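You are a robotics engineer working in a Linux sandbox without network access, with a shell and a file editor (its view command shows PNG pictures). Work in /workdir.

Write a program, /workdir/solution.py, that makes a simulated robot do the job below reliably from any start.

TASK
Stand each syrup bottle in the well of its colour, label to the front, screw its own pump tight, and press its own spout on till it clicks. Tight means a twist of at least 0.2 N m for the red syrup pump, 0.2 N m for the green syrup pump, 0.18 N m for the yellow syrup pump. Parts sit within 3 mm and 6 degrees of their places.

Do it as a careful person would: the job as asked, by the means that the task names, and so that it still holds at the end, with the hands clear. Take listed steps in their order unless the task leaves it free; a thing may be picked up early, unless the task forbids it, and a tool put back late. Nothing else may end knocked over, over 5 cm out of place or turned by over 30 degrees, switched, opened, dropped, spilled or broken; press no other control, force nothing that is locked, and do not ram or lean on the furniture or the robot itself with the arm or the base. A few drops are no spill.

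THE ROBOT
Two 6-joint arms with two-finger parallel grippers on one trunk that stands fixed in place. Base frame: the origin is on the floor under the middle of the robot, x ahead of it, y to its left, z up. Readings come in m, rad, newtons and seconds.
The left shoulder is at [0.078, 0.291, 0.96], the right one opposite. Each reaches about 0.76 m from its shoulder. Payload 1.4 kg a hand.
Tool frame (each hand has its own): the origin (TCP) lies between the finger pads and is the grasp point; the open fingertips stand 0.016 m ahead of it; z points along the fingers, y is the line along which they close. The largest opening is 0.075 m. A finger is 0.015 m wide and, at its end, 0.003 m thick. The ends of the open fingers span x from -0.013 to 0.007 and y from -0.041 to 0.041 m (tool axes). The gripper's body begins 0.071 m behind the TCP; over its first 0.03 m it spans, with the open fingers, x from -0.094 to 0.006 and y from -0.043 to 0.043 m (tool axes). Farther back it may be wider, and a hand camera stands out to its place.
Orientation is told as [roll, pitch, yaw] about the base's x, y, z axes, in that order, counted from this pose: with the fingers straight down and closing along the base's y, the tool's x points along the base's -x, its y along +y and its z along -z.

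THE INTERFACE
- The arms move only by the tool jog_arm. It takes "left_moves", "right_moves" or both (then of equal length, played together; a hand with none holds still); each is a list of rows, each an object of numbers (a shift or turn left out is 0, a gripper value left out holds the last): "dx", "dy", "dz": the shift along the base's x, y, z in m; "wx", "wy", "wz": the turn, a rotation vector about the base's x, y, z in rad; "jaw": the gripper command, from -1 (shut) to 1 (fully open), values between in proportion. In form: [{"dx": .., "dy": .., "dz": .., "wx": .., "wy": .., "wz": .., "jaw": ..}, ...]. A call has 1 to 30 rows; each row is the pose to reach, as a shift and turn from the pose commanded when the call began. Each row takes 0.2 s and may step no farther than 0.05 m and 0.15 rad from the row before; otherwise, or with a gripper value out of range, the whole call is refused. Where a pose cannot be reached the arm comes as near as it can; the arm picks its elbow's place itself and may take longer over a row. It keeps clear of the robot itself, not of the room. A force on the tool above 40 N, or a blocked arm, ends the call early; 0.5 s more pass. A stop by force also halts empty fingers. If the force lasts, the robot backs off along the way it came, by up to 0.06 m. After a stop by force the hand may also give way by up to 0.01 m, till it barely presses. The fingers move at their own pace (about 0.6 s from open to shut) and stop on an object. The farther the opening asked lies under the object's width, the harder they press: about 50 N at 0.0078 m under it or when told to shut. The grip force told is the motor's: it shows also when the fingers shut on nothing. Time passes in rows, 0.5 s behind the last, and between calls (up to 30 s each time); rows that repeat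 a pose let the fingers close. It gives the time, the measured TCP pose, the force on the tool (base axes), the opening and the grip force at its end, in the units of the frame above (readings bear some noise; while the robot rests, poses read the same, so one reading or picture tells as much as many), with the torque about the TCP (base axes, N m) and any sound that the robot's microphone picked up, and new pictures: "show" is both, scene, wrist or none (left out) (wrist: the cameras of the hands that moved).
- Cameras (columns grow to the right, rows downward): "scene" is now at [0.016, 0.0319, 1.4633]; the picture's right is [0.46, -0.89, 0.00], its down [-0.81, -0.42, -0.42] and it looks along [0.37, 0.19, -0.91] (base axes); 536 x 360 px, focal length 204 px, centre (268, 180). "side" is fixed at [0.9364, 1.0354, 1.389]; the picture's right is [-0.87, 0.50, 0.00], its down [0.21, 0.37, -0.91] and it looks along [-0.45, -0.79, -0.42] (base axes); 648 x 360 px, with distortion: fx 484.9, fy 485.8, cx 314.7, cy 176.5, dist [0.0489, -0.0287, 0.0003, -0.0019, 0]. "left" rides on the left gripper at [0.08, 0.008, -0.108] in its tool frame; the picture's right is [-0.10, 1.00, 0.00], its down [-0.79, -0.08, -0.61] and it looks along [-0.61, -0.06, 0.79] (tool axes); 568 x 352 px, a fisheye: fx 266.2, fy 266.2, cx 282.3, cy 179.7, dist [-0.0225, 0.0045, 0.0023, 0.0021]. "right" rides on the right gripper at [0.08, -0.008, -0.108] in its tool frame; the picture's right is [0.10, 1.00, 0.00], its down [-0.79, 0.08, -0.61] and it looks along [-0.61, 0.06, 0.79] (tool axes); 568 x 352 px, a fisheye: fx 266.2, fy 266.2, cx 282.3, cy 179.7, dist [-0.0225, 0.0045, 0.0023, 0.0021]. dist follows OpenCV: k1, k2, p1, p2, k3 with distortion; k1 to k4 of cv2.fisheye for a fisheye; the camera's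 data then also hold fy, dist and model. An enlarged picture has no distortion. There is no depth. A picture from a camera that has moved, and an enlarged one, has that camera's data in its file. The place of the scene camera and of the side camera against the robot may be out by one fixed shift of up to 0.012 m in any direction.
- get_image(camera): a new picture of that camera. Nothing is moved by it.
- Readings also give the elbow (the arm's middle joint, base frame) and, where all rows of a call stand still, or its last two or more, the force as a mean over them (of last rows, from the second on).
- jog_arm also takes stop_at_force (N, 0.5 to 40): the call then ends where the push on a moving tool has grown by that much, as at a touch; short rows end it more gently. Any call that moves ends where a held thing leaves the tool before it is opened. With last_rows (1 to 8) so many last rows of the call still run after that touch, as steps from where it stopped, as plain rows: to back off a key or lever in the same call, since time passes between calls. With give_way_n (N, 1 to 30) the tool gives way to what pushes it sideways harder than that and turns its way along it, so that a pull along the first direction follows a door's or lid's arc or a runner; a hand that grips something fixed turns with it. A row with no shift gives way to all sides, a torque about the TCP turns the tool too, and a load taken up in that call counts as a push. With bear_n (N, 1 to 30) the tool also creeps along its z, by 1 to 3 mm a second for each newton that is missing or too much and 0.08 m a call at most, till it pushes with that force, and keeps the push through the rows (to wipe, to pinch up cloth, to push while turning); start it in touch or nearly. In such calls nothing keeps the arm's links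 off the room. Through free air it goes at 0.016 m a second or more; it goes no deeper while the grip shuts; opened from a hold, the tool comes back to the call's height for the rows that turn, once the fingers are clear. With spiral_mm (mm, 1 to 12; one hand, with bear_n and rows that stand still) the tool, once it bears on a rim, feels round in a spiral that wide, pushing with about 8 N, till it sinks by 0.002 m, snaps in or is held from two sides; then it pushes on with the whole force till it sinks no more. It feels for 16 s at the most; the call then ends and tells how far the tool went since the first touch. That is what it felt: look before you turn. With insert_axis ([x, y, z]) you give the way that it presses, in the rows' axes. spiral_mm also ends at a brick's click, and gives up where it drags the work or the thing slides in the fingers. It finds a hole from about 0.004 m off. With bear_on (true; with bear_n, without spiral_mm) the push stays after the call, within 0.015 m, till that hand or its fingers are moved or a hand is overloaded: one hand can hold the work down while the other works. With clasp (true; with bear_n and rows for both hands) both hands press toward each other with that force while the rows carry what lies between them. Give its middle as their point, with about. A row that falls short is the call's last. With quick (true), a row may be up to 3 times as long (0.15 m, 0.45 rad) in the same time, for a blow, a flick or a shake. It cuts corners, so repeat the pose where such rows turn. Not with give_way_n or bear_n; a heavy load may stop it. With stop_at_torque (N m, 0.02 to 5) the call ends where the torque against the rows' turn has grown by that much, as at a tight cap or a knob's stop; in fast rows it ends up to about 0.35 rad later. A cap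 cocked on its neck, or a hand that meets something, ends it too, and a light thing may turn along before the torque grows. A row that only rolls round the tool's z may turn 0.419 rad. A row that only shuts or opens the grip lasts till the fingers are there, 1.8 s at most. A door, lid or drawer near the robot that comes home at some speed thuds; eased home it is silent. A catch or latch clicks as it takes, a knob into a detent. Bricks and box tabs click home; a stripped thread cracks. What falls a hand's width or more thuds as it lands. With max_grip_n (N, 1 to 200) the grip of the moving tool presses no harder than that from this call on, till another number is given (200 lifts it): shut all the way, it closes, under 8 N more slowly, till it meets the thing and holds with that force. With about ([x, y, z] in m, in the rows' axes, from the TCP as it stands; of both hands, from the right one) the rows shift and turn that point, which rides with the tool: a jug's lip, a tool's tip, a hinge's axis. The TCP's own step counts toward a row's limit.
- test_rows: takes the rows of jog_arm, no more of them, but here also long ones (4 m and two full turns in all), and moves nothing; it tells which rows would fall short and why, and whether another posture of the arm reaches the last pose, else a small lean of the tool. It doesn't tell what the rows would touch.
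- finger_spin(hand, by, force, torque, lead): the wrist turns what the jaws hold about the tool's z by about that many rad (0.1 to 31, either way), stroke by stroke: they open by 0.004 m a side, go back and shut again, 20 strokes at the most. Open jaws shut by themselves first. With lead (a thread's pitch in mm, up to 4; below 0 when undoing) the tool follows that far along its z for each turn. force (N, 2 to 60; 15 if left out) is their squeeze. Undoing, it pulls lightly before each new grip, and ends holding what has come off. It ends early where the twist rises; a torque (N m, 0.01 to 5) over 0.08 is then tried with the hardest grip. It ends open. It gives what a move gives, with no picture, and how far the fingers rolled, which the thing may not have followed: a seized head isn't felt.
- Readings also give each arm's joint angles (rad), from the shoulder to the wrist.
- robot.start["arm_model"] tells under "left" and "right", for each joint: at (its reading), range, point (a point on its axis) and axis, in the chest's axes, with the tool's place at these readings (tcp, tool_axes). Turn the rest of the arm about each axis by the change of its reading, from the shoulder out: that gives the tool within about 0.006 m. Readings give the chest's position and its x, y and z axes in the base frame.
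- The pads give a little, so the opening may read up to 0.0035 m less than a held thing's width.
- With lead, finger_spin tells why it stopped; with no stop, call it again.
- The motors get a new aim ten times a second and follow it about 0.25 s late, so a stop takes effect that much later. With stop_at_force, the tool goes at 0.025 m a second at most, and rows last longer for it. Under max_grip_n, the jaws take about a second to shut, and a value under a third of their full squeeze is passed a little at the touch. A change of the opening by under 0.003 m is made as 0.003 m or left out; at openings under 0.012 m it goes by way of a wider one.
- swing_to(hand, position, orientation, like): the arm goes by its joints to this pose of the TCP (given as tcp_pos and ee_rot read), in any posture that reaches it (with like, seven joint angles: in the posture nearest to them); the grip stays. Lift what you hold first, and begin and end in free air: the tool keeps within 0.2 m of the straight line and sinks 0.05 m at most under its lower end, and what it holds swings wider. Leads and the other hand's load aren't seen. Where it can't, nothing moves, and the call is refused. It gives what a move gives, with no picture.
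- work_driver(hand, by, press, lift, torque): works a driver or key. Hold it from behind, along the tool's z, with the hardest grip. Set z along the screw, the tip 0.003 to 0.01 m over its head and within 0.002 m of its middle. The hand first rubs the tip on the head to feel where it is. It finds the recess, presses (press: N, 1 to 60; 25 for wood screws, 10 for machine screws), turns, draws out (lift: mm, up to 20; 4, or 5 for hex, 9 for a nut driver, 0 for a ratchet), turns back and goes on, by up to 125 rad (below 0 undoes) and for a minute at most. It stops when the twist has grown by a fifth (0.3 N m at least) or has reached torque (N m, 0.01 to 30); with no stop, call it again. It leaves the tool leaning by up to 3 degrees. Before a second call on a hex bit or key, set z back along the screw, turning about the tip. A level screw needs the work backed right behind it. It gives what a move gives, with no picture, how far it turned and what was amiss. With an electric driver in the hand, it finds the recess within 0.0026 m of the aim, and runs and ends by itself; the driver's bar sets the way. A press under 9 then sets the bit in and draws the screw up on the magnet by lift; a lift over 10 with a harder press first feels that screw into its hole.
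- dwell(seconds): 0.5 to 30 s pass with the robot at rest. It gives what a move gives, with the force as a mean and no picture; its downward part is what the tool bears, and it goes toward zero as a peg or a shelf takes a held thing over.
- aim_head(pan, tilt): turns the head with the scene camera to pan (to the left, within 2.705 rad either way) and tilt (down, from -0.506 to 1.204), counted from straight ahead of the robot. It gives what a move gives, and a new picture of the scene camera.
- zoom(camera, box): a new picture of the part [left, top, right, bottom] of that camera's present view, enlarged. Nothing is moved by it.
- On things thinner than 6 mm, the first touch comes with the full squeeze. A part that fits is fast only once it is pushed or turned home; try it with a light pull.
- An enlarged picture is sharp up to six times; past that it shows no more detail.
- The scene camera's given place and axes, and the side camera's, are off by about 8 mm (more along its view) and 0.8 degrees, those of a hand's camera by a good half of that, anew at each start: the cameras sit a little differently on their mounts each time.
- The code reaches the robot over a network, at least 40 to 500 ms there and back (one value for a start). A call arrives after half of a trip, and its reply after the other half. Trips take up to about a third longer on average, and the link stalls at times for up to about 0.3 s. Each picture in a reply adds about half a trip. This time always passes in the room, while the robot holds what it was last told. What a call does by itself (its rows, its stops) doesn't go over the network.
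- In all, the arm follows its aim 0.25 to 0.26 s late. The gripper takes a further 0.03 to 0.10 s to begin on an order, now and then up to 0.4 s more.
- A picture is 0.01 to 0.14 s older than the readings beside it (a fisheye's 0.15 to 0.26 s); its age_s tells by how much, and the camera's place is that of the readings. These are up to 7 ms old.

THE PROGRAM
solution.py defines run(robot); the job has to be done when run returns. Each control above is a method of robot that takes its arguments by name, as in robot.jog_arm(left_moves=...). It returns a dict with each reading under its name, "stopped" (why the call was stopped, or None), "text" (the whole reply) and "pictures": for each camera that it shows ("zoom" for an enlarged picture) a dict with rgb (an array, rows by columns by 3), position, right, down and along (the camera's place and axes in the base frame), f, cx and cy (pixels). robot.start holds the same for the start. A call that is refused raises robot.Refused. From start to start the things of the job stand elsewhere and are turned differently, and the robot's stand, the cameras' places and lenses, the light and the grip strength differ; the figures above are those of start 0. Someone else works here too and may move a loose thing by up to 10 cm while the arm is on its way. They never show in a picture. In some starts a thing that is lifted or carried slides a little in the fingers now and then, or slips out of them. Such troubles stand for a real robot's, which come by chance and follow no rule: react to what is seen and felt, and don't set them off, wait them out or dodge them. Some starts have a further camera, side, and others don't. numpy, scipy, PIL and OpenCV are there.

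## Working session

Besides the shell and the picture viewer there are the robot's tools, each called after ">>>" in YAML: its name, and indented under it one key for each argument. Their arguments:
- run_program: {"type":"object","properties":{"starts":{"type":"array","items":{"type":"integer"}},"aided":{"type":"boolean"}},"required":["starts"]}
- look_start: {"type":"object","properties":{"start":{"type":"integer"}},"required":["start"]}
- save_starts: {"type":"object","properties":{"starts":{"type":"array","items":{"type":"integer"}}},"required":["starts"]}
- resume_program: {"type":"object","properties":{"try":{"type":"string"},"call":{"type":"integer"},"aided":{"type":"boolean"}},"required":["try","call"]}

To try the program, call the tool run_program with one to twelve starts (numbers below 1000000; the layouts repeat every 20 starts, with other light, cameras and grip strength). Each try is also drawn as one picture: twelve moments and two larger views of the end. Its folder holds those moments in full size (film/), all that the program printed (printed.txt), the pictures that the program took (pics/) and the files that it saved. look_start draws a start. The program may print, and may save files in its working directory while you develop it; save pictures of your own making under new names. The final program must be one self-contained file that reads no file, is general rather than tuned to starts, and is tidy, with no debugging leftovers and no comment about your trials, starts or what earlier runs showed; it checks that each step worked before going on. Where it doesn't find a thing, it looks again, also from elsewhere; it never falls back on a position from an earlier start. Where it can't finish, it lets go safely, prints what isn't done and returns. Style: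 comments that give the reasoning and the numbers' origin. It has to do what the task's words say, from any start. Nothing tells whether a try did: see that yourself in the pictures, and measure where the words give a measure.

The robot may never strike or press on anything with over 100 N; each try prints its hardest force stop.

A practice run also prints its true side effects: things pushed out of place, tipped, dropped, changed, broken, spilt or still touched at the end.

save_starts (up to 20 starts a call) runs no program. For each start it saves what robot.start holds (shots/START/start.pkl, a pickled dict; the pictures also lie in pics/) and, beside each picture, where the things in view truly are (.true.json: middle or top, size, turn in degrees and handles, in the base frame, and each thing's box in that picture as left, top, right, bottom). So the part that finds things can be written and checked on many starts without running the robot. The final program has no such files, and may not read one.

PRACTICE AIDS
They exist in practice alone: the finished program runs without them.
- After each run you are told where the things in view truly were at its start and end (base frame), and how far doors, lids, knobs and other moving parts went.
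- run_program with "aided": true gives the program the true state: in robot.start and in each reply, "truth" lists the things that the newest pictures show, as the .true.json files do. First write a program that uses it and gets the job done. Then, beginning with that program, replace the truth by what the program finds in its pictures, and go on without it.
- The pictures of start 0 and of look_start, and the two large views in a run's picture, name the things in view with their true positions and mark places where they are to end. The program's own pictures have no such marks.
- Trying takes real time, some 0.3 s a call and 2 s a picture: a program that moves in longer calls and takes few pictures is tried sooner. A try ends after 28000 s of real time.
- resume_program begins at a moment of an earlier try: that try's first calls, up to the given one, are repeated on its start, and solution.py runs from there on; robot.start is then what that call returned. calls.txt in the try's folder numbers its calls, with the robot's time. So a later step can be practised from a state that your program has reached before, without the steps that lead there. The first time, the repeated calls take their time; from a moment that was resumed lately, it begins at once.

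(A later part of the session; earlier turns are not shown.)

```bash
cd /workdir; cat src/a_geom* src/b_shapes* src/c_vision*
```

```text
import contextlib
import copy
import itertools
from collections import namedtuple

import cv2
import numpy as np
from scipy.spatial.transform import Rotation

MM = 1e-3
DEG = np.pi / 180
COLOURS = ("red", "green", "yellow")
UP = np.array([0.0, 0.0, 1.0])


class Setback(Exception):
    """A step has not worked."""


# ---------------------------------------------------------------- poses (4 x 4 matrices)

def turn(vector):
    return Rotation.from_rotvec(vector).as_matrix()


def turn_vector(matrix):
    return Rotation.from_matrix(matrix[:3, :3]).as_rotvec()


def squared(axes):
    """The rotation that is nearest to these rounded axes."""
    left, _, right = np.linalg.svd(axes)
    return left @ right


def frame(place=(0, 0, 0), axes=np.eye(3)):
    pose = np.eye(4)
    pose[:3, :3], pose[:3, 3] = axes, place
    return pose


def upright(place, yaw=0.0):
    return frame(place, turn(yaw * UP))


def inverse(pose):
    return frame(-pose[:3, :3].T @ pose[:3, 3], pose[:3, :3].T)


def carry(pose, points):
    return np.asarray(points) @ pose[:3, :3].T + pose[:3, 3]


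def each(matrices, vectors):
    return (matrices @ vectors[..., None])[..., 0]


def raised(pose, height):
    return frame(height * UP) @ pose


def offset(start, end):
    """The shift and the turn (about the pose's own origin, in base axes) between two poses."""
    return np.r_[end[:3, 3] - start[:3, 3], turn_vector(end[:3, :3] @ start[:3, :3].T)]


def nudged(poses, by):
    poses = poses.copy()
    poses[..., :3, 3] += by[:3]
    poses[..., :3, :3] = turn(by[3:]) @ poses[..., :3, :3]
    return poses


def between(path, shift, angle):
    """Poses along a path, without its first, no farther apart than this shift and angle."""
    poses = []
    for start, end in zip(path, path[1:]):
        steps = max(1, int(np.ceil(max(np.divide(apart(start, end), (shift, angle))))))
        poses += [nudged(start, offset(start, end) * (k + 1) / steps) for k in range(steps)]
    return poses


def unit(vector):
    return vector / np.linalg.norm(vector, axis=-1, keepdims=True)


def wrap(angle):
    return (angle + np.pi) % (2 * np.pi) - np.pi


def heading(angle):
    return np.array([np.cos(angle), np.sin(angle), 0.0])


def yaw_of(pose):
    """The turn about the vertical of a pose that is nearly upright."""
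    return np.arctan2(pose[1, 0] - pose[0, 1], pose[0, 0] + pose[1, 1])


def level(pose, like=np.eye(4)):
    """The pose without its lean: upright, or in the posture of another."""
    return upright(pose[:3, 3], yaw_of(pose @ inverse(like))) @ frame(axes=like[:3, :3])


def swing(start, end):
    """The smallest rotation that takes one direction to another."""
    axis = np.cross(unit(start), unit(end))
    size = np.linalg.norm(axis)
    return turn(axis * np.arctan2(size, unit(start) @ unit(end)) / max(size, 1e-12))


def apart(a, b):
    """The distance and the angle between two poses."""
    return np.linalg.norm(a[:3, 3] - b[:3, 3]), np.linalg.norm(turn_vector(inverse(a) @ b))


# ---------------------------------------------------------------- the things' shapes
#
# A shape is a list of convex pieces, each a cloud of points with a paint. All sizes are in mm,
# measured in enlarged pictures. A thing's z is up and its x points from its front to its back.
# A piece hides the outline of the pieces of its own and of lower layers. One with a `facing`
# is flat and shows from that side only. A "cover" only hides. Two paints are mere lines, which
# hide nothing: "edge" stands for any contrast at all, and "rim" for a thin bright line.

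Piece = namedtuple("Piece", "points paint layer facing")
LINES = ("edge", "rim")

TABLE = 0.730
TRAY = TABLE + 4 * MM           # a tray's floor
STAND_TOP = TABLE + 37 * MM
RACK_TOP = TABLE + 103 * MM
PITCH = 85 * MM                 # of the wells, and of the rack's holes
WELL_DEPTH = 28 * MM
BOTTLE_WIDTH = 48 * MM
BOTTLE_HEIGHT = 120 * MM
COLLAR_WIDTH = 33 * MM
TUBE_LENGTH = 95 * MM           # below the collar's lower edge, the pump's origin
PUMP_LOOSE = 114 * MM           # the pump's origin over the bottle's foot, on the thread's start
PUMP_TIGHT = 105 * MM           # and three turns later
STEM_TIP = 43.7 * MM            # over the pump's origin
SPOUT_HOME = 34 * MM
HEAD_WIDTH = 28 * MM


def piece(points, paint, layer=0, facing=None):
    return Piece(np.array(points, float) * MM, paint, layer, facing)


def ring(radius, z, square=0.0):
    """A circle, or with `square` a square of that half-width whose corners have that radius."""
    angles = (np.arange(48) + 0.5) * np.pi / 24
    around = np.c_[np.cos(angles), np.sin(angles)]
    return np.c_[around * radius + np.sign(around) * max(square - radius, 0), np.full(48, z)]


def drum(radius, low, high):
    return np.vstack([ring(radius, low), ring(radius, high)])


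def rod(start, end, radius):
    circle = ring(radius, 0) @ swing(UP, np.subtract(end, start)).T
    return np.vstack([circle + start, circle + end])


def box(xs, ys, zs):
    return np.array(list(itertools.product(xs, ys, zs)), float)


def placed(shape, pose, paint=None, rise=0):
    """A shape as a part of a larger one."""
    return [Piece(carry(pose, p.points), paint or p.paint, p.layer + rise,
                  None if p.facing is None else pose[:3, :3] @ p.facing) for p in shape]


def well(colour):
    """Where a bottle's foot belongs, seen from the middle of the stand's top."""
    return frame([0, (1 - COLOURS.index(colour)) * PITCH, -WELL_DEPTH])


def holes():
    """Where pumps hang, seen from the middle of the rack's top."""
    return [frame([k * PITCH, 0, 0]) for k in (-1, 0, 1)]


def stand_shape():
    shape = [piece(box((-40.9, 40.9), (-123.9, 123.9), (-27.5, 0)), "wood"),
             piece(box((-40.9, 40.9), (-123.9, 123.9), (0,)), "edge", 1)]
    for colour in COLOURS:
        y = well(colour)[1, 3] / MM
        shape += [piece(box((-24.85, 24.85), (y - 24.85, y + 24.85), (0,)), "edge", 2),
                  piece(box((-39, -29), (y - 27, y + 27), (0.4,)), colour, 2),
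                  piece(box((-41.4,), (y - 26.8, y + 26.8), (-22.6, -5)), colour, 2, (-1, 0, 0))]
    return shape


def bottle_shape(colour, state):
    """A bottle that is "seated" in a well, "standing" or "lying" on a top, or "held"."""
    low = {"seated": WELL_DEPTH / MM, "standing": 1, "lying": 0.5, "held": 2.2}[state]
    body = np.vstack([ring(7.3, low, 24.1), ring(7.3, 88, 24.1), ring(13, 103)])
    shape = [piece(body, "glass"), piece(drum(13, 103, 120), "glass"),
             piece(box((-24.2,), (-16.9, 16.9), (38.3, 81.8)), colour, 2, (-1, 0, 0))]
    mouth = piece(ring(12, 120), "rim", 1)
    # Where the foot touches a top, it makes a bright line. Else its thick floor shows better.
    return shape + {"seated": [mouth], "lying": [],
                    "standing": [mouth, piece(ring(7.3, -0.3, 22.8), "rim", 1)],
                    "held": [mouth, piece(ring(5, 4.5, 21.9), "glass", 1)]}[state]


def pump_shape(colour, whole=True):
    """The pump, or the part that shows above the rack or a bottle."""
    shape = [piece(drum(16.6, 0, 18.05), colour, 1),
             piece(drum(9.1, 18, 24.05), colour, 1),
             piece(ring(16.6, 18.05), "edge", 2),
             piece(drum(6.5, 24, 34.05), "white", 2),
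             piece(np.vstack([drum(4, 34, 42), ring(2.8, 43.7)]), "white", 2)]
    if whole:
        shape += [piece(drum(3, -95, -24), "white"),
                  piece(np.vstack([drum(7, -17, 0), ring(3, -24)]), "cover")]
    return shape


def spout_shape(colour):
    return [piece(drum(7.9, 0, 10.8), colour),
            piece(np.vstack([drum(13.95, 10.8, 19.9), ring(12, 21.9)]), colour),
            piece(ring(12, 21.9), "edge", 1),
            piece(rod((-12, 0, 15.95), (-35.3, 0, 15.2), 3.8), colour),
            piece(rod((-35.3, 0, 15.5), (-40.1, 0, 8.9), 3.7), colour)]


def rack_shape():
    shape = [piece(box((-118, 118), (-22, 22), (-6.3, 0)), "white", 1),
             piece(box((-118, 118), (-22, 22), (0,)), "edge", 2)]
    shape += [piece(carry(hole, ring(8.5, 0) * MM) / MM, "edge", 2) for hole in holes()]
    return shape + [piece(box((118 * end, 112 * end), (-22, 22), (-99, -6.3)), "white")
                    for end in (-1, 1)]


def finger_shape(opening):
    """Both fingers in the tool's frame: the thin end, and the wedge behind it."""
    shape = []
    for side in (-1, 1):
        def cut(z, back, inner, outer):
            return box((back, 5), side * (opening / MM / 2 + np.array([inner, outer])), (z,))
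        knee = cut(-11, -31, 1, 7.7)
        shape += [piece(np.vstack([cut(16, -6, 0.1, 2.8), cut(2, -18.5, 0.1, 4), knee]), "black"),
                  piece(np.vstack([knee, cut(-50, -63, 2.9, 23.8)]), "black")]
    return shape


def outline(shape, eye, step):
    """Points on the shape's edges as they show from `eye`, about `step` apart.

    Gives the points, their tangents and their paints. A convex piece's edge is the hull of its
    picture; that is taken through a lens aimed at the shape, so that no point lies behind it.
    """
    lens = swing(UP, unit(np.vstack([p.points for p in shape if p.paint != "cover"]) - eye).mean(0))

    def flat(points):
        rays = (points - eye) @ lens
        return rays[:, :2] / np.maximum(rays[:, 2:], 1e-3)

    loops = []
    for p in shape:
        ahead = (unit(p.points - eye) @ lens[:, 2]).min() > 0.05
        if ahead and (p.facing is None or unit(eye - p.points.mean(0)) @ p.facing > 0.15):
            hull = cv2.convexHull(np.float32(flat(p.points) * 1e3), returnPoints=False)[:, 0]
            loop = p.points[np.r_[hull, hull[0]]]
            corners = flat(loop)
            outward = unit(np.diff(corners, axis=0) @ [[0, -1], [1, 0]] + 1e-12)
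            loops.append((p, loop, outward, (outward * corners[1:]).sum(1)))
    points, tangents, paints = [np.zeros((0, 3))], [np.zeros((0, 3))], []
    for p, loop, _, _ in loops:
        if p.paint == "cover":
            continue
        run = np.r_[0, np.cumsum(np.linalg.norm(np.diff(loop, axis=0), axis=1))]
        stops = np.arange(step / 2, run[-1], step)
        side = np.searchsorted(run, stops) - 1
        along = unit(loop[side + 1] - loop[side])
        spots = loop[side] + along * (stops - run[side])[:, None]
        seen = np.ones(len(spots), bool)
        margin = 0.5 * MM / np.linalg.norm(spots.mean(0) - eye)
        for other, _, outward, reach in loops:
            if other is not p and other.layer >= p.layer and other.paint not in LINES:
                seen &= (flat(spots) @ outward.T - reach).max(1) > margin
        points.append(spots[seen])
        tangents.append(along[seen])
        paints += [p.paint] * seen.sum()
    return np.vstack(points), np.vstack(tangents), np.array(paints)


# ---------------------------------------------------------------- fitting shapes to pictures

Fit = namedtuple("Fit", "pose score shown merit")
PAINTS = COLOURS + ("wood", "glass", "rim", "white", "black")
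SEARCHED = 160          # outline points that a coarse search scores
NO_FIT = Fit(None, 0.0, 0.0, -np.inf)


def ramp(values, low, high):
    return np.clip((values - low) / (high - low), 0, 1)


def sample(image, pixels):
    return cv2.remap(image, np.float32(pixels), None, cv2.INTER_LINEAR,
                     borderMode=cv2.BORDER_REPLICATE)


def freedom(lean, yaw, across, height, pivot, axes=np.eye(3)):
    """How far a pose may be out, as one-sigma twists in the thing's own frame.

    The amounts go by `axes`; `lean` and `across` may be pairs, for the first two of them.
    """
    both = np.ones(2)
    twists = np.kron(np.eye(2), axes) * np.r_[lean * both, yaw, across * both, height]
    twists[3:, :3] = np.cross(pivot, twists[:3, :3].T).T
    return twists


def twisted(pose, twist):
    return pose @ frame(twist[3:], turn(twist[:3]))


def camera_of(picture):
    return frame(picture["position"],
                 squared(np.c_[picture["right"], picture["down"], picture["along"]]))


class View:
    """A picture without distortion, taken from `eye`. Shapes are posed in the camera's frame."""

    def __init__(self, picture):
        self.focal = picture["f"]
        self.centre = np.array([picture["cx"], picture["cy"]]) - 0.5
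        self.eye = camera_of(picture)
        self.rgb = cv2.GaussianBlur(np.float32(picture["rgb"]), (0, 0), 0.8)
        self.size = np.array(self.rgb.shape[1::-1])
        self.open = np.ones(self.rgb.shape[:2], np.uint8)
        self.maps = self.paint_maps()

    def paint_maps(self):
        """For each paint, a picture that is higher by about 1 inside it than outside."""
        # The table, the card and the floor are grey, which tells the light's cast.
        pixels = self.rgb[::4, ::4].reshape(-1, 3)
        top, low = pixels.max(1), pixels.min(1)
        grey = pixels[(low > 45) & (top < 240) & (low > 0.8 * top)]
        cast = np.median(grey / grey.mean(1, keepdims=True), 0) if len(grey) > 200 else np.ones(3)
        r, g, b = cv2.split(self.rgb / np.float32(cast))
        top, low = np.maximum(np.maximum(r, g), b) + 8, np.minimum(np.minimum(r, g), b) + 8
        # Hue is the colour's lead over the other channels as a share of the brightness, so
        # shade leaves it alone. The pink trays reach 0.3 in red. The wood is near 0.27 in yellow,
        # and so is a yellow top that mirrors the lamp, so both count as partly yellow.
        warm = (np.minimum(r, g) - b) / top
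        tan = ramp(r - g, -0.04 * top, 0.02 * top)
        return {"red": ramp((r - np.maximum(g, b)) / top, 0.3, 0.5) * ramp(warm, 0.3, 0.2),
                "green": ramp((g - np.maximum(r, b)) / top, 0.1, 0.3),
                "yellow": (0.4 * ramp(warm, 0.1, 0.25) + 0.6 * ramp(warm, 0.3, 0.52)) * tan,
                "pink": ramp((r - g) / top, 0.08, 0.2) * ramp(warm, 0.1, 0.04),
                "grey": ramp(low / top, 0.75, 0.9),
                "wood": ramp(warm, 0.06, 0.18) * tan,
                # Frosted glass adds a white haze, which lifts the darkest channel by a tenth.
                "glass": np.log(low) / 0.12,
                "rim": np.log(low) / 0.1,
                "white": np.log(low) / 0.5,
                "black": -np.log(top) / 0.6}

    def project(self, points):
        return points[..., :2] / np.maximum(points[..., 2:], 1e-3) * self.focal + self.centre

    def pixels(self, spots):
        return self.project(carry(inverse(self.eye), spots))

    def spot(self, pixel, height):
        """The point of this height in the base frame that a pixel shows."""
        ray = self.eye[:3, :3] @ np.r_[(pixel - self.centre) / self.focal, 1]
        return self.eye[:3, 3] + ray * (height - self.eye[2, 3]) / min(ray[2], -1e-3)

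    def without(self, shape, pose, margin):
        """The mask of what can be seen, less this shape and a margin around it."""
        mask = self.open.copy()
        for p in shape:
            points = carry(pose, p.points)
            if points[:, 2].min() > 0.01:
                hull = cv2.convexHull(np.int32(self.project(points)))
                cv2.fillConvexPoly(mask, hull, 0)
                width = 2 * margin * self.focal / points[:, 2].mean()
                cv2.polylines(mask, [hull], True, 0, max(1, int(width)))
        return mask

    def unmasked(self):
        view = copy.copy(self)
        view.open = np.ones_like(self.open)
        return view

    def hide(self, shape, pose, margin=1.5 * MM):
        """Leaves what lies behind this shape out of all later fits."""
        self.open = self.without(shape, pose, margin)

    def blobs(self, paint, mask):
        """The middle pixels of the patches of this paint."""
        _, _, stats, middles = cv2.connectedComponentsWithStats(mask * (self.maps[paint] > 0.5))
        return middles[1:][stats[1:, cv2.CC_STAT_AREA] >= 20]

    def shows(self, pixels):
        spots = np.clip(np.int32(pixels + 0.5), 0, self.size - 1)
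        inside = ((pixels > 2) & (pixels < self.size - 3)).all(-1)
        return inside & (self.open[spots[..., 1], spots[..., 0]] > 0)

    def edges(self, shape, pose, step):
        """The outline's points, their pixels, their outward normals there and their paints."""
        points, tangents, paints = outline(shape, inverse(pose)[:3, 3], step)
        ahead = carry(pose, points)[:, 2] > 0.02
        points, tangents, paints = points[ahead], tangents[ahead], paints[ahead]
        pixels = self.project(carry(pose, points))
        along = self.project(carry(pose, points + 0.1 * MM * tangents)) - pixels
        return points, pixels, unit(along @ [[0, -1], [1, 0]] + 1e-12), paints

    def contrast(self, shape, pose, twists, reach):
        """For each twist of the pose, how well the paints end where the outline says.

        The paints are compared `reach` inside and outside of the outline.
        """
        points, _, normals, paints = self.edges(shape, pose, 2 * MM)
        chosen = np.flatnonzero(np.isin(paints, PAINTS))
        if len(chosen) < 8:
            return np.zeros(len(twists))
        chosen = chosen[::len(chosen) // SEARCHED + 1]
        points, normals, paints = points[chosen], normals[chosen], paints[chosen]
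        spread = max(1.0, reach * self.focal / np.median(carry(pose, points)[:, 2]))
        axes = np.float32(pose[:3, :3] @ turn(twists[:, :3]))
        places = np.float32(carry(pose, twists[:, 3:]))
        total, weights = 0.0, 0.0
        for paint in set(paints):
            mine = paints == paint
            pixels = np.float32(self.project(
                np.float32(points[mine]) @ axes.transpose(0, 2, 1) + places[:, None]))
            level = self.blurred(paint, spread / 2)
            inner, outer = (sample(level, pixels + np.float32(s * spread * normals[mine]))
                            for s in (-1, 1))
            if paint == "rim":
                inner, outer = sample(level, pixels), np.maximum(inner, outer)
            # Chance edges match glass far more often than they match a colour.
            weight = 0.5 if paint in ("glass", "wood") else 1.0
            total += weight * (np.clip(inner - outer, -0.3, 1) * self.shows(pixels)).sum(1)
            weights += weight * mine.sum()
        return total / weights

    def blurred(self, paint, sigma):
        key = (paint, round(2 * np.log2(sigma)))
        if key not in self.maps:
            self.maps[key] = cv2.GaussianBlur(self.maps[paint], (0, 0), 2 ** (key[1] / 2))
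        return self.maps[key]

    def search(self, shape, pose, free, tries):
        """The best pose within about 2.5 sigma: random poses, then ever finer ones near the best."""
        chance = np.random.default_rng(0)
        amounts = chance.normal(size=(tries, 6)) * 1.2
        amounts[0] = 0
        arm = np.ptp(np.vstack([p.points for p in shape]), axis=0).max() / 2
        moves = np.linalg.norm(free[3:], axis=0) + arm * np.linalg.norm(free[:3], axis=0)
        for reach in (3 * MM, 2.4 * MM, 1.8 * MM, 1.3 * MM, 1 * MM):
            scores = self.contrast(shape, pose, amounts @ free.T, reach)
            scores -= 0.004 * (amounts ** 2).sum(1)
            best = amounts[np.argsort(-scores)[:16]]
            steps = np.minimum(0.5, 0.8 * reach / np.maximum(moves, 1e-9))
            amounts = np.repeat(best, min(60, tries // 16), 0)
            amounts = np.vstack([best, amounts + chance.normal(size=amounts.shape) * steps])
        return twisted(pose, free @ best[0]), scores.max()

    def nearest_edges(self, pixels, normals, paints, span, depth):
        """How far along each normal the fitting edge lies, and whether there is one."""
        offsets = np.arange(-span - 2, span + 2.1, 0.5)
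        lines = pixels[:, None] + offsets[:, None] * normals[:, None]
        sideways = (normals @ [[0, 1], [-1, 0]])[:, None]

        def profile(image, out=0.0):
            return sum(sample(image, lines + out * normals[:, None] + s * sideways)
                       for s in (-1.5, 0, 1.5)) / 3

        rgb = profile(self.rgb)
        slope = np.linalg.norm(rgb[:, 5:-3] - rgb[:, 3:-5], axis=2)
        merit = ramp(slope, 2, 14)
        for paint in set(paints) & set(PAINTS):
            mine = paints == paint
            level = profile(self.maps[paint])[mine]
            # A white part in shade may also be darker than what lies behind it.
            merit[mine] = np.maximum(ramp(level[:, :-8] - level[:, 8:], 0.1, 0.7),
                                     merit[mine] * 0.6 * (paint == "white"))
            if paint == "glass":
                slope[mine] = level[:, 3:-5] - level[:, 5:-3]
            if paint == "rim":
                width = max(2.0, 1.5 * MM * self.focal / depth)
                smooth = self.blurred(paint, width / 4)
                inner, middle, outer = (profile(smooth, s * width)[mine, 4:-4] for s in (-1, 0, 1))
                slope[mine] = middle - (inner + outer) / 2
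                merit[mine] = ramp(middle - np.maximum(inner, outer), 0.0, 0.7)
        before, here, after = slope[:, :-2], slope[:, 1:-1], slope[:, 2:]
        offsets = offsets[5:-5]
        merit = merit[:, 1:-1] * (here >= before) * (here > after)
        merit *= (0.7 + 0.3 * here / (here.max(1, keepdims=True) + 1e-6))
        merit *= np.exp(-(offsets / span) ** 2)
        at = np.arange(len(pixels)), merit.argmax(1)
        peak = (before - after)[at] / np.minimum((before - 2 * here + after)[at], -1e-6)
        return offsets[at[1]] + np.clip(peak, -1, 1) / 4, merit[at] > 0.08

    def refine(self, shape, pose, expected, free, spans):
        """Draws the outline onto the picture's edges, looking for them within ever fewer pixels."""
        stiffness = np.linalg.inv(free @ free.T + 1e-12 * np.eye(6))
        depth = np.linalg.norm(carry(pose, shape[0].points.mean(0)))
        step = np.clip(6 * depth / self.focal, 1 * MM, 4 * MM)
        for span in spans:
            points, pixels, normals, paints = self.edges(shape, pose, step)
            shown = self.shows(pixels)
            if shown.sum() < 20:
                return NO_FIT
            points, pixels, normals, paints = (a[shown] for a in (points, pixels, normals, paints))
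            offsets, found = self.nearest_edges(pixels, normals, paints, span, depth)
            target = (normals * pixels).sum(1) + offsets
            coloured = np.isin(paints, COLOURS)
            # Neighbouring points err together, so each counts as if good to 1.5 px only, and
            # the faint, doubled edges of glass to 3 px.
            trust = 1 / np.where(paints == "glass", 3.0, 1.5) ** 2
            # Only a colour's edge is sure to be the right one when it is found far off.
            doubt = np.where(coloured, span / 3, min(span / 4, 2))
            for _ in range(4):
                seen = carry(pose, points)
                miss = target - (normals * self.project(seen)).sum(1)
                pull = np.c_[normals, -(normals * seen[:, :2]).sum(1) / seen[:, 2]]
                pull = (pull * self.focal / seen[:, 2:]) @ pose[:3, :3]
                slopes = np.c_[np.cross(points, pull), pull]
                weights = found * trust / (1 + (miss / doubt) ** 2)
                back = inverse(pose) @ expected
                strayed = np.r_[turn_vector(back), back[:3, 3]]
                pose = twisted(pose, np.linalg.solve(slopes.T * weights @ slopes + stiffness,
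                                                     slopes.T * weights @ miss + stiffness @ strayed))
        # From close by, the shapes' own errors of half a millimetre come to more than 1.5 px.
        close = max(1.5, 0.5 * MM * self.focal / depth)
        merit = np.average(found * np.exp(-(miss / close) ** 2), weights=trust)
        # The surest paint that is in view decides whether the thing is there at all.
        judges = coloured if coloured.sum() >= 20 else np.ones(len(paints), bool)
        return Fit(pose, (found & (abs(miss) < close))[judges].mean(), shown.mean(),
                   merit - 0.002 * strayed @ stiffness @ strayed)

    def find(self, shape, expected, free, tries=3000):
        """The best fit of a shape near where it is expected."""
        searched = self.search(shape, expected, free, tries)[0]
        wide, narrow = (20, 14, 10, 7, 5, 3.5, 2.5, 2.5), (7, 5, 3.5, 2.5, 2.5)
        return max((self.refine(shape, pose, expected, free, spans)
                    for pose, spans in ((searched, wide), (searched, narrow), (expected, narrow))),
                   key=lambda fit: fit.merit)


def enlarged(robot, camera, low, high):
    return View(robot.zoom(camera=camera, box=[int(v) for v in (*low, *high)])["pictures"]["zoom"])
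```

```bash
cd /workdir; cat src/d_arm* src/e_things*
```

```text
# ---------------------------------------------------------------- the arms

FINGERS_DOWN = np.diag([-1.0, 1.0, -1.0])
WIDEST = 75 * MM
# The joints' stiffness in N m per rad, from the torque readings while pressing on a firm top.
STIFFNESS = np.array([200, 320, 220, 30, 17, 7])
MOST_LAG = np.repeat([15 * MM, 3 * DEG], 3)
ROW = ("dx", "dy", "dz", "wx", "wy", "wz")


def angle_about(axis, start, end):
    """The turn about an axis that takes one direction nearest to another."""
    return np.arctan2(np.cross(start, end) @ axis,
                      (start * end).sum(-1) - (start @ axis) * (end @ axis))


class Joints:
    """An arm's chain: a turntable, three parallel hinges, and two wrist axes that cross."""

    def __init__(self, model, chest):
        real = np.any(model["axis"], axis=1)
        self.points = carry(chest, model["point"])[real]
        self.axes = unit(np.array(model["axis"])[real] @ chest[:3, :3].T)
        self.limits = (np.array(model["range"]) - np.array(model["at"])[:, None])[real]
        self.tool = chest @ frame(model["tcp"], squared(np.transpose(model["tool_axes"])))
        last = self.axes[5]
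        self.wrist = self.points[5] + last * ((self.points[4] - self.points[5]) @ last)
        # The robot's own body is a beam across its front and a drum under the shoulder, and the
        # hand is three balls. These sizes cover the poses that test_rows refuses.
        self.body = [Column(np.zeros(2), np.eye(2), np.array([0.16, 1]), 0, 0.845),
                     Column(self.points[0, :2], np.eye(2), np.full(2, 0.065), 0.065, 0.99)]
        self.hand = np.array([(0, 0, 0, 35), (80, 0, -108, 35), (-45, 0, -95, 68)]) * MM

    def solve(self, poses):
        """For many tool poses, the joints' turns since the start and the reach that is left."""
        base, shoulder, elbow, knuckle = self.points[:4]
        table, hinge, _, _, fifth, sixth = self.axes
        moves = poses @ inverse(self.tool)
        wrist = each(moves[:, :3, :3], self.wrist) + moves[:, :3, 3]
        q1 = angle_about(table, self.wrist - base, wrist - base)
        back = turn(-q1[:, None] * table)
        wrist, axes = base + each(back, wrist - base), back @ moves[:, :3, :3]
        side = np.sign(np.cross(hinge, sixth) @ fifth)
        pitch = angle_about(hinge, fifth, side * np.cross(hinge, axes @ sixth))
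        pitched = turn(pitch[:, None] * hinge)
        axes = pitched.transpose(0, 2, 1) @ axes
        q5 = angle_about(fifth, sixth, axes @ sixth)
        q6 = angle_about(sixth, fifth, turn(-q5[:, None] * fifth) @ axes @ fifth)
        span = wrist + pitched @ (knuckle - self.wrist) - shoulder
        upper, fore = elbow - shoulder, knuckle - elbow
        bend = angle_about(hinge, upper, fore)
        cosine = ((span ** 2).sum(1) - upper @ upper - fore @ fore) / (
            2 * np.linalg.norm(upper) * np.linalg.norm(fore))
        q3 = np.sign(bend) * np.arccos(np.clip(cosine, -1, 1)) - bend
        q2 = angle_about(hinge, upper + turn(q3[:, None] * hinge) @ fore, span)
        return (np.c_[q1, q2, q3, wrap(pitch - q2 - q3), q5, q6],
                np.linalg.norm(upper) + np.linalg.norm(fore) - np.linalg.norm(span, axis=1))

    def room(self, poses):
        """For many tool poses, how far the joints stay from their limits; below 0 if out of reach."""
        angles, reach = self.solve(poses)
        room = np.minimum(angles - self.limits[:, 0], self.limits[:, 1] - angles).min(1)
        # Near full stretch 3 mm that are left count as a degree, and near the body 2 mm.
        return np.min([room, (reach - 8 * MM) / (3 * MM) * DEG,
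                       gaps(self.body, poses, self.hand).min(1) / (2 * MM) * DEG], axis=0)

    def jacobian(self, pose):
        """The tool's shift and turn for a turn of each joint."""
        moved, columns = np.eye(4), []
        for point, axis, angle in zip(self.points, self.axes, self.solve(pose[None])[0][0]):
            now = moved[:3, :3] @ axis
            columns.append(np.r_[np.cross(now, pose[:3, 3] - carry(moved, point)), now])
            moved = moved @ frame(point, turn(angle * axis)) @ frame(-point)
        return np.transpose(columns)


class Arm:
    """One arm. Its true pose is its reading plus an error, which every look measures anew."""

    def __init__(self, robot, side):
        self.robot, self.side = robot, side
        start = robot.start
        chest = frame(start["chest position"], np.transpose(start["chest axes"]))
        self.joints = Joints(start["arm_model"][side], chest)
        self.base = self.joints.points[0]
        self.error = np.zeros(6)
        self.load = self.hold = None    # the thing in the fingers, and its pose in the tool's frame
        self.load_seen = False          # whether the last picture bore that pose out
        self.way = None                 # the load's way out of its seat, unless that is straight up
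        self.at = None                  # the thing that the fingers are round, held or not
        self.sounds = []
        self.note(start)
        self.command, self.lag = self.reading, np.zeros(6)
        self.picture = start["pictures"].get(side) or robot.get_image(camera=side)["pictures"][side]
        # Where the camera is said to sit in the tool's frame, and where it is found to sit.
        self.mount = self.camera = inverse(self.reading) @ camera_of(self.picture)
        # The picture's far sides would stretch the rest of an enlargement out of all use.
        height, width = self.picture["rgb"].shape[:2]
        self.field = np.array([[0.2 * width, 0], [0.8 * width, height]])

    def __str__(self):
        return f"the {self.side} arm"

    def note(self, reply):
        def value(name):
            return np.array(reply[f"{self.side}_{name}"])
        axes = Rotation.from_euler("xyz", value("ee_rot")).as_matrix() @ FINGERS_DOWN
        self.reading = frame(value("tcp_pos"), axes)
        self.opening = value("grip_width")
        self.force, self.torque = value("force"), value("ft_torque")
        self.sounds += [reply["heard"]] if reply.get("heard") else []

    @property
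    def pose(self):
        return nudged(self.reading, self.error)

    @property
    def load_pose(self):
        return self.pose @ self.hold

    @property
    def slide(self):
        """How far the load has slid from where the pads are to hold it."""
        return np.linalg.norm(carry(self.hold, KINDS[self.load.kind].pads * UP) - PAD)

    @property
    def slack(self):
        """The command under which the tool would stay where it is without pushing on anything."""
        return nudged(self.reading, self.lag)

    def locate(self, pose):
        self.error = offset(self.reading, pose)

    def room(self, poses):
        return self.joints.room(nudged(poses, -self.error))

    def balls(self, opening):
        """The room that the hand and its load take, if the fingers open at least this far."""
        balls = hand_balls(max(self.opening, opening))
        if self.load:
            points = carry(self.hold, self.load.points[::5])
            balls = np.vstack([balls, np.c_[points, np.zeros(len(points))]])
        return balls

    def jog(self, commands, opening=None, touching=False, **options):
        """Plays these commanded poses as rows; tells whether they were cut short."""
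        jaw = {} if opening is None else {"jaw": float(np.clip(2 * opening / WIDEST - 1, -1, 1))}
        for first in range(0, len(commands), 30):
            part = commands[first:first + 30]
            rows = [dict(zip(ROW, offset(self.command, pose).tolist()), **jaw) for pose in part]
            reply = self.robot.jog_arm(**{self.side + "_moves": rows}, **options)
            self.note(reply)
            stopped, short = reply["stopped"] or "", "out of reach" in reply["text"]
            # Either takes the command back to where the tool has got.
            self.command = self.slack if stopped or short else part[-1]
            if self.load and (self.opening < KINDS[self.load.kind].width / 2
                              or "left the tool" in stopped):
                thing, self.load, self.way = self.load, None, None
                thing.put(None)
                raise Setback(f"{thing} has slipped out of the fingers")
            if short and not touching:
                raise Setback(f"{self} does not reach far enough")
            if stopped or short:
                return True
        return False

    def follow(self, aims, pace, **options):
        """Commands these poses in turn, by about `pace` a row."""
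        commands = between([self.command] + aims, pace, min(0.14, 5 * pace))
        # The arm goes on creeping for about a second after its last step.
        return self.jog(commands + commands[-1:] * 3, **options)

    def move(self, poses, pace=30 * MM, touching=False, **options):
        """Brings the tool through these true poses.

        Each move in free air measures how far the soft joints lag, and later moves allow for it.
        """
        room = self.room(np.array([self.pose, *poses]))
        if not touching and room.min() < min(room[0] - 2 * DEG, -DEG):
            raise Setback(f"{self} does not reach far enough")
        aims = [nudged(pose, self.lag - self.error) for pose in poses]
        stopped = self.follow(aims, pace, touching=touching, **options)
        if not touching:
            # A part of the lag is chance, so only a part of each change is taken over.
            self.lag += 0.7 * (offset(self.reading, self.command) - self.lag)
            self.lag = np.clip(self.lag, -MOST_LAG, MOST_LAG)
        return stopped

    def shift(self, by, pace, **options):
        """Moves without a turn, which leaves the wrist's play where it is: the surest small move."""
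        return self.follow([frame(by) @ self.command], pace, **options)

    def push(self, slack, force):
        """Pushes straight down with about this force, from the command that pushes with none.

        A command that only went down would also push forward, as the joints give unequally.
        """
        jacobian = self.joints.jacobian(self.reading)
        return self.follow([nudged(slack, jacobian @ (-force * jacobian[2] / STIFFNESS))], 1.5 * MM)

    def settle(self, pose, within):
        """Comes to rest at a pose close by, in spite of the joints' friction."""
        for _ in range(4):
            miss = pose[:3, 3] - self.pose[:3, 3]
            if np.linalg.norm(miss) < within:
                break
            self.shift(0.7 * miss, 1 * MM)

    def grip(self, opening, **options):
        self.jog([self.command] * 3, opening, **options)

    def pixels(self, pose, spots):
        """Where the hand's camera shows these points when the tool has this pose."""
        rays = carry(inverse(pose @ self.camera), spots)
        sideways = np.linalg.norm(rays[:, :2], axis=1, keepdims=True) + 1e-9
        # In a fisheye the distance from the centre goes with the angle.
        pixels = rays[:, :2] / sideways * np.arctan2(sideways, rays[:, 2:]) * self.picture["f"]
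        return pixels + (self.picture["cx"], self.picture["cy"])

    def sees(self, pose, spots):
        """The share of these points that lies well within the field, when the tool has this pose."""
        pixels = self.pixels(pose, spots)
        return ((pixels > self.field[0] + 20) & (pixels < self.field[1] - 20)).all(1).mean()

    def view(self, spots, margin):
        """An enlarged picture of these points and of `margin` around them, the fingers masked."""
        pixels = self.pixels(self.pose, spots)
        distance = np.linalg.norm(spots - (self.pose @ self.camera)[:3, 3], axis=1).mean()
        spare = margin / distance * self.picture["f"]
        low = np.clip(pixels.min(0) - spare, self.field[0], self.field[1] - 60)
        high = np.clip(pixels.max(0) + spare, low + 60, self.field[1])
        view = enlarged(self.robot, self.side, low, high)
        self.reading = view.eye @ inverse(self.mount)
        view.eye = self.pose @ self.camera
        view.hide(finger_shape(self.opening), inverse(self.camera))
        return view
# ---------------------------------------------------------------- the things and the room they take

def choice(good, poor=()):
    """Angles to choose from, each with its cost."""
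    return {**dict.fromkeys(good, 0), **dict.fromkeys(poor, 3)}


# How each kind is handled: its width between the pads, the pads' height on it, how far it must
# rise to come clear of a seat, and in degrees how far it may sway on that way, and the hand's
# headings, tilts and sideways leans on it.
Kind = namedtuple("Kind", "width pads lift sways headings tilts leans")
KINDS = {
    # A slide in the fingers shows most surely if the camera faces the label.
    "bottle": Kind(BOTTLE_WIDTH, 72 * MM, 45 * MM, [0], choice([0], [90, 180, 270]),
                   choice([10, 20, 30, 40]), [0]),
    "pump": Kind(COLLAR_WIDTH, 12 * MM, 118 * MM, range(0, 30, 5), choice(range(0, 360, 15)),
                 choice(range(15, 55, 5)), [0]),
    # The nozzle has to pass between the fingers. A hand that leans can take a spout from close
    # beside the rack.
    "spout": Kind(HEAD_WIDTH, 17 * MM, 25 * MM, [0],
                  choice([-40, -20, 0, 20, 40, 145, 160, 180, 200, 215], [-50, 50]),
                  choice(range(-20, 50, 10), [50]), [0, -5, 5, -10, 10]),
}
# A part that has fallen over is taken from above, which is from its side.
STEEP_TILTS = choice([60, 70, 90, 110, -70, -90, -110])
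PAD = np.array([1, 0, 10]) * MM     # where the fingers touch a thing, in the tool's frame
GAP = 16 * MM                       # how much wider than a thing the fingers come to it

Column = namedtuple("Column", "middle axes half radius top")


class Thing:
    """A part, the thing that it sits in or on, if any, and its pose, if that is known."""

    def __init__(self, kind, colour=None):
        self.kind, self.colour = kind, colour
        self.seat = self.local = None
        self.fast = False       # whether it is home: in its well, tight, or clicked
        self.handled = False    # whether it has been in the fingers
        self.lying = False      # whether it lay on its side when it was last at rest
        self.plain = False      # whether it is a bottle whose label has yet to be found
        self.failed_ways = []   # the grips with which taking it has gone wrong

    def __str__(self):
        return f"the {self.colour} {self.kind}" if self.colour else f"the {self.kind}"

    def put(self, pose, seat=None):
        self.seat, self.local = seat, inverse(seat.pose) @ pose if seat else pose
        self.lying = pose is not None and pose[2, 2] < 0.5

    @property
    def known(self):
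        return all(thing.local is not None for thing in [self] + self.supports())

    @property
    def pose(self):
        return self.seat.pose @ self.local if self.seat else self.local

    @property
    def shape(self):
        if self.kind == "bottle":
            resting = "lying" if self.lying else "standing"
            state = "seated" if self.seat else resting if self.known else "held"
            return [p for p in bottle_shape(self.colour, state)
                    if not (self.plain and p.paint == self.colour)]
        if self.kind == "pump":
            return pump_shape(self.colour, whole=self.seat is None)
        if self.kind == "spout":
            return spout_shape(self.colour)
        return {"stand": stand_shape, "rack": rack_shape}[self.kind]()

    @property
    def points(self):
        return np.vstack([p.points for p in self.shape])

    @property
    def spots(self):
        return carry(self.pose, self.points)

    @property
    def middle(self):
        return self.spots.mean(0)

    def freedom(self, lean, yaw, across, height, pivot):
        """How far its pose may be out. An upright pump is round, and so has no turn to find."""
        yaw *= self.kind != "pump" or self.lying
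        return freedom(lean, yaw, across, height, pivot, self.pose[:3, :3].T)

    def lying_postures(self):
        """How it can lie on a top at the origin: a pump on its collar, a bottle on any side."""
        spins = {"pump": [0], "bottle": [0, 90, 180, 270]}.get(self.kind, [])
        return [frame(KINDS[self.kind].width / 2 * UP, turn([0, 90 * DEG, 0]))
                @ upright(-KINDS[self.kind].pads * UP, spin * DEG) for spin in spins]

    def supports(self):
        return [self.seat] + self.seat.supports() if self.seat else []

    @property
    def base(self):
        return ([self] + self.supports())[-1]

    def columns(self):
        """Each solid piece as a rounded column, from its top down to the table."""
        for p in self.shape:
            if p.paint not in LINES and np.ptp(p.points[:, 2]) > 0 and p.facing is None:
                points = carry(self.pose, p.points)
                plan = np.float32(points[:, :2] / MM)
                middle, size, angle = cv2.minAreaRect(plan)
                corners = size[0] * size[1] - cv2.contourArea(cv2.convexHull(plan))
                radius = min(np.sqrt(max(corners, 0) / (4 - np.pi)), min(size) / 2)
                yield Column(np.array(middle) * MM, turn(angle * DEG * UP)[:2, :2],
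                             np.array(size) / 2 * MM, radius * MM, points[:, 2].max())


def spots_of(things):
    """Points that are spread evenly over these things' outlines, as seen from above the robot."""
    return np.vstack([carry(thing.pose, outline(thing.shape, carry(inverse(thing.pose), 1.2 * UP),
                                                8 * MM)[0]) for thing in things])


def hand_balls(opening):
    """The hand as balls (x, y, z, radius) in the tool's frame.

    Those far from the TCP are padded by some 5 mm, which a turn of 2 degrees makes there.
    """
    balls = [(x, y, z, 15) for x in (-84, -57, -31, -4) for y in (-33, 0, 33) for z in (-81, -105)]
    balls += [(-10, 0, -65, 12), (45, 0, -115, 24), (80, -6, -108, 25), (80, 6, -108, 25)]
    for z, thick, xs in ((15, 3, (4, -5)), (2, 6, (3, -16)), (-11, 9, (1, -13, -27)),
                         (-30, 17, (-3, -22, -40)), (-50, 26, (-8, -30, -52))):
        balls += [(x, side * (opening / MM + thick) / 2, z, thick / 2)
                  for x in xs for side in (-1, 1)]
    return np.array(balls) * MM


def gaps(columns, poses, balls):
    """For each pose and column, the least gap to the balls; 0.05 m stands for any wider one."""
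    result = np.full((len(poses), len(columns)), 0.05)
    spots = balls[:, :3] @ poses[:, :3, :3].transpose(0, 2, 1) + poses[:, None, :3, 3]
    low, high = (spots - balls[:, 3:]).min(1), (spots + balls[:, 3:]).max(1)
    for k, column in enumerate(columns):
        reach = abs(column.axes) @ column.half + 0.05
        near = ((low < np.r_[column.middle + reach, column.top + 0.05]).all(1)
                & (high[:, :2] > column.middle - reach).all(1))
        out = abs((spots[near, :, :2] - column.middle) @ column.axes) - column.half + column.radius
        aside = np.hypot(*np.maximum(out, 0).transpose(2, 0, 1)) - column.radius
        above = spots[near, :, 2] - column.top
        gap = np.where((aside > 0) & (above > 0), np.hypot(aside, above), np.maximum(aside, above))
        result[near, k] = np.minimum((gap - balls[:, 3]).min(1, initial=1), 0.05)
    return result
```

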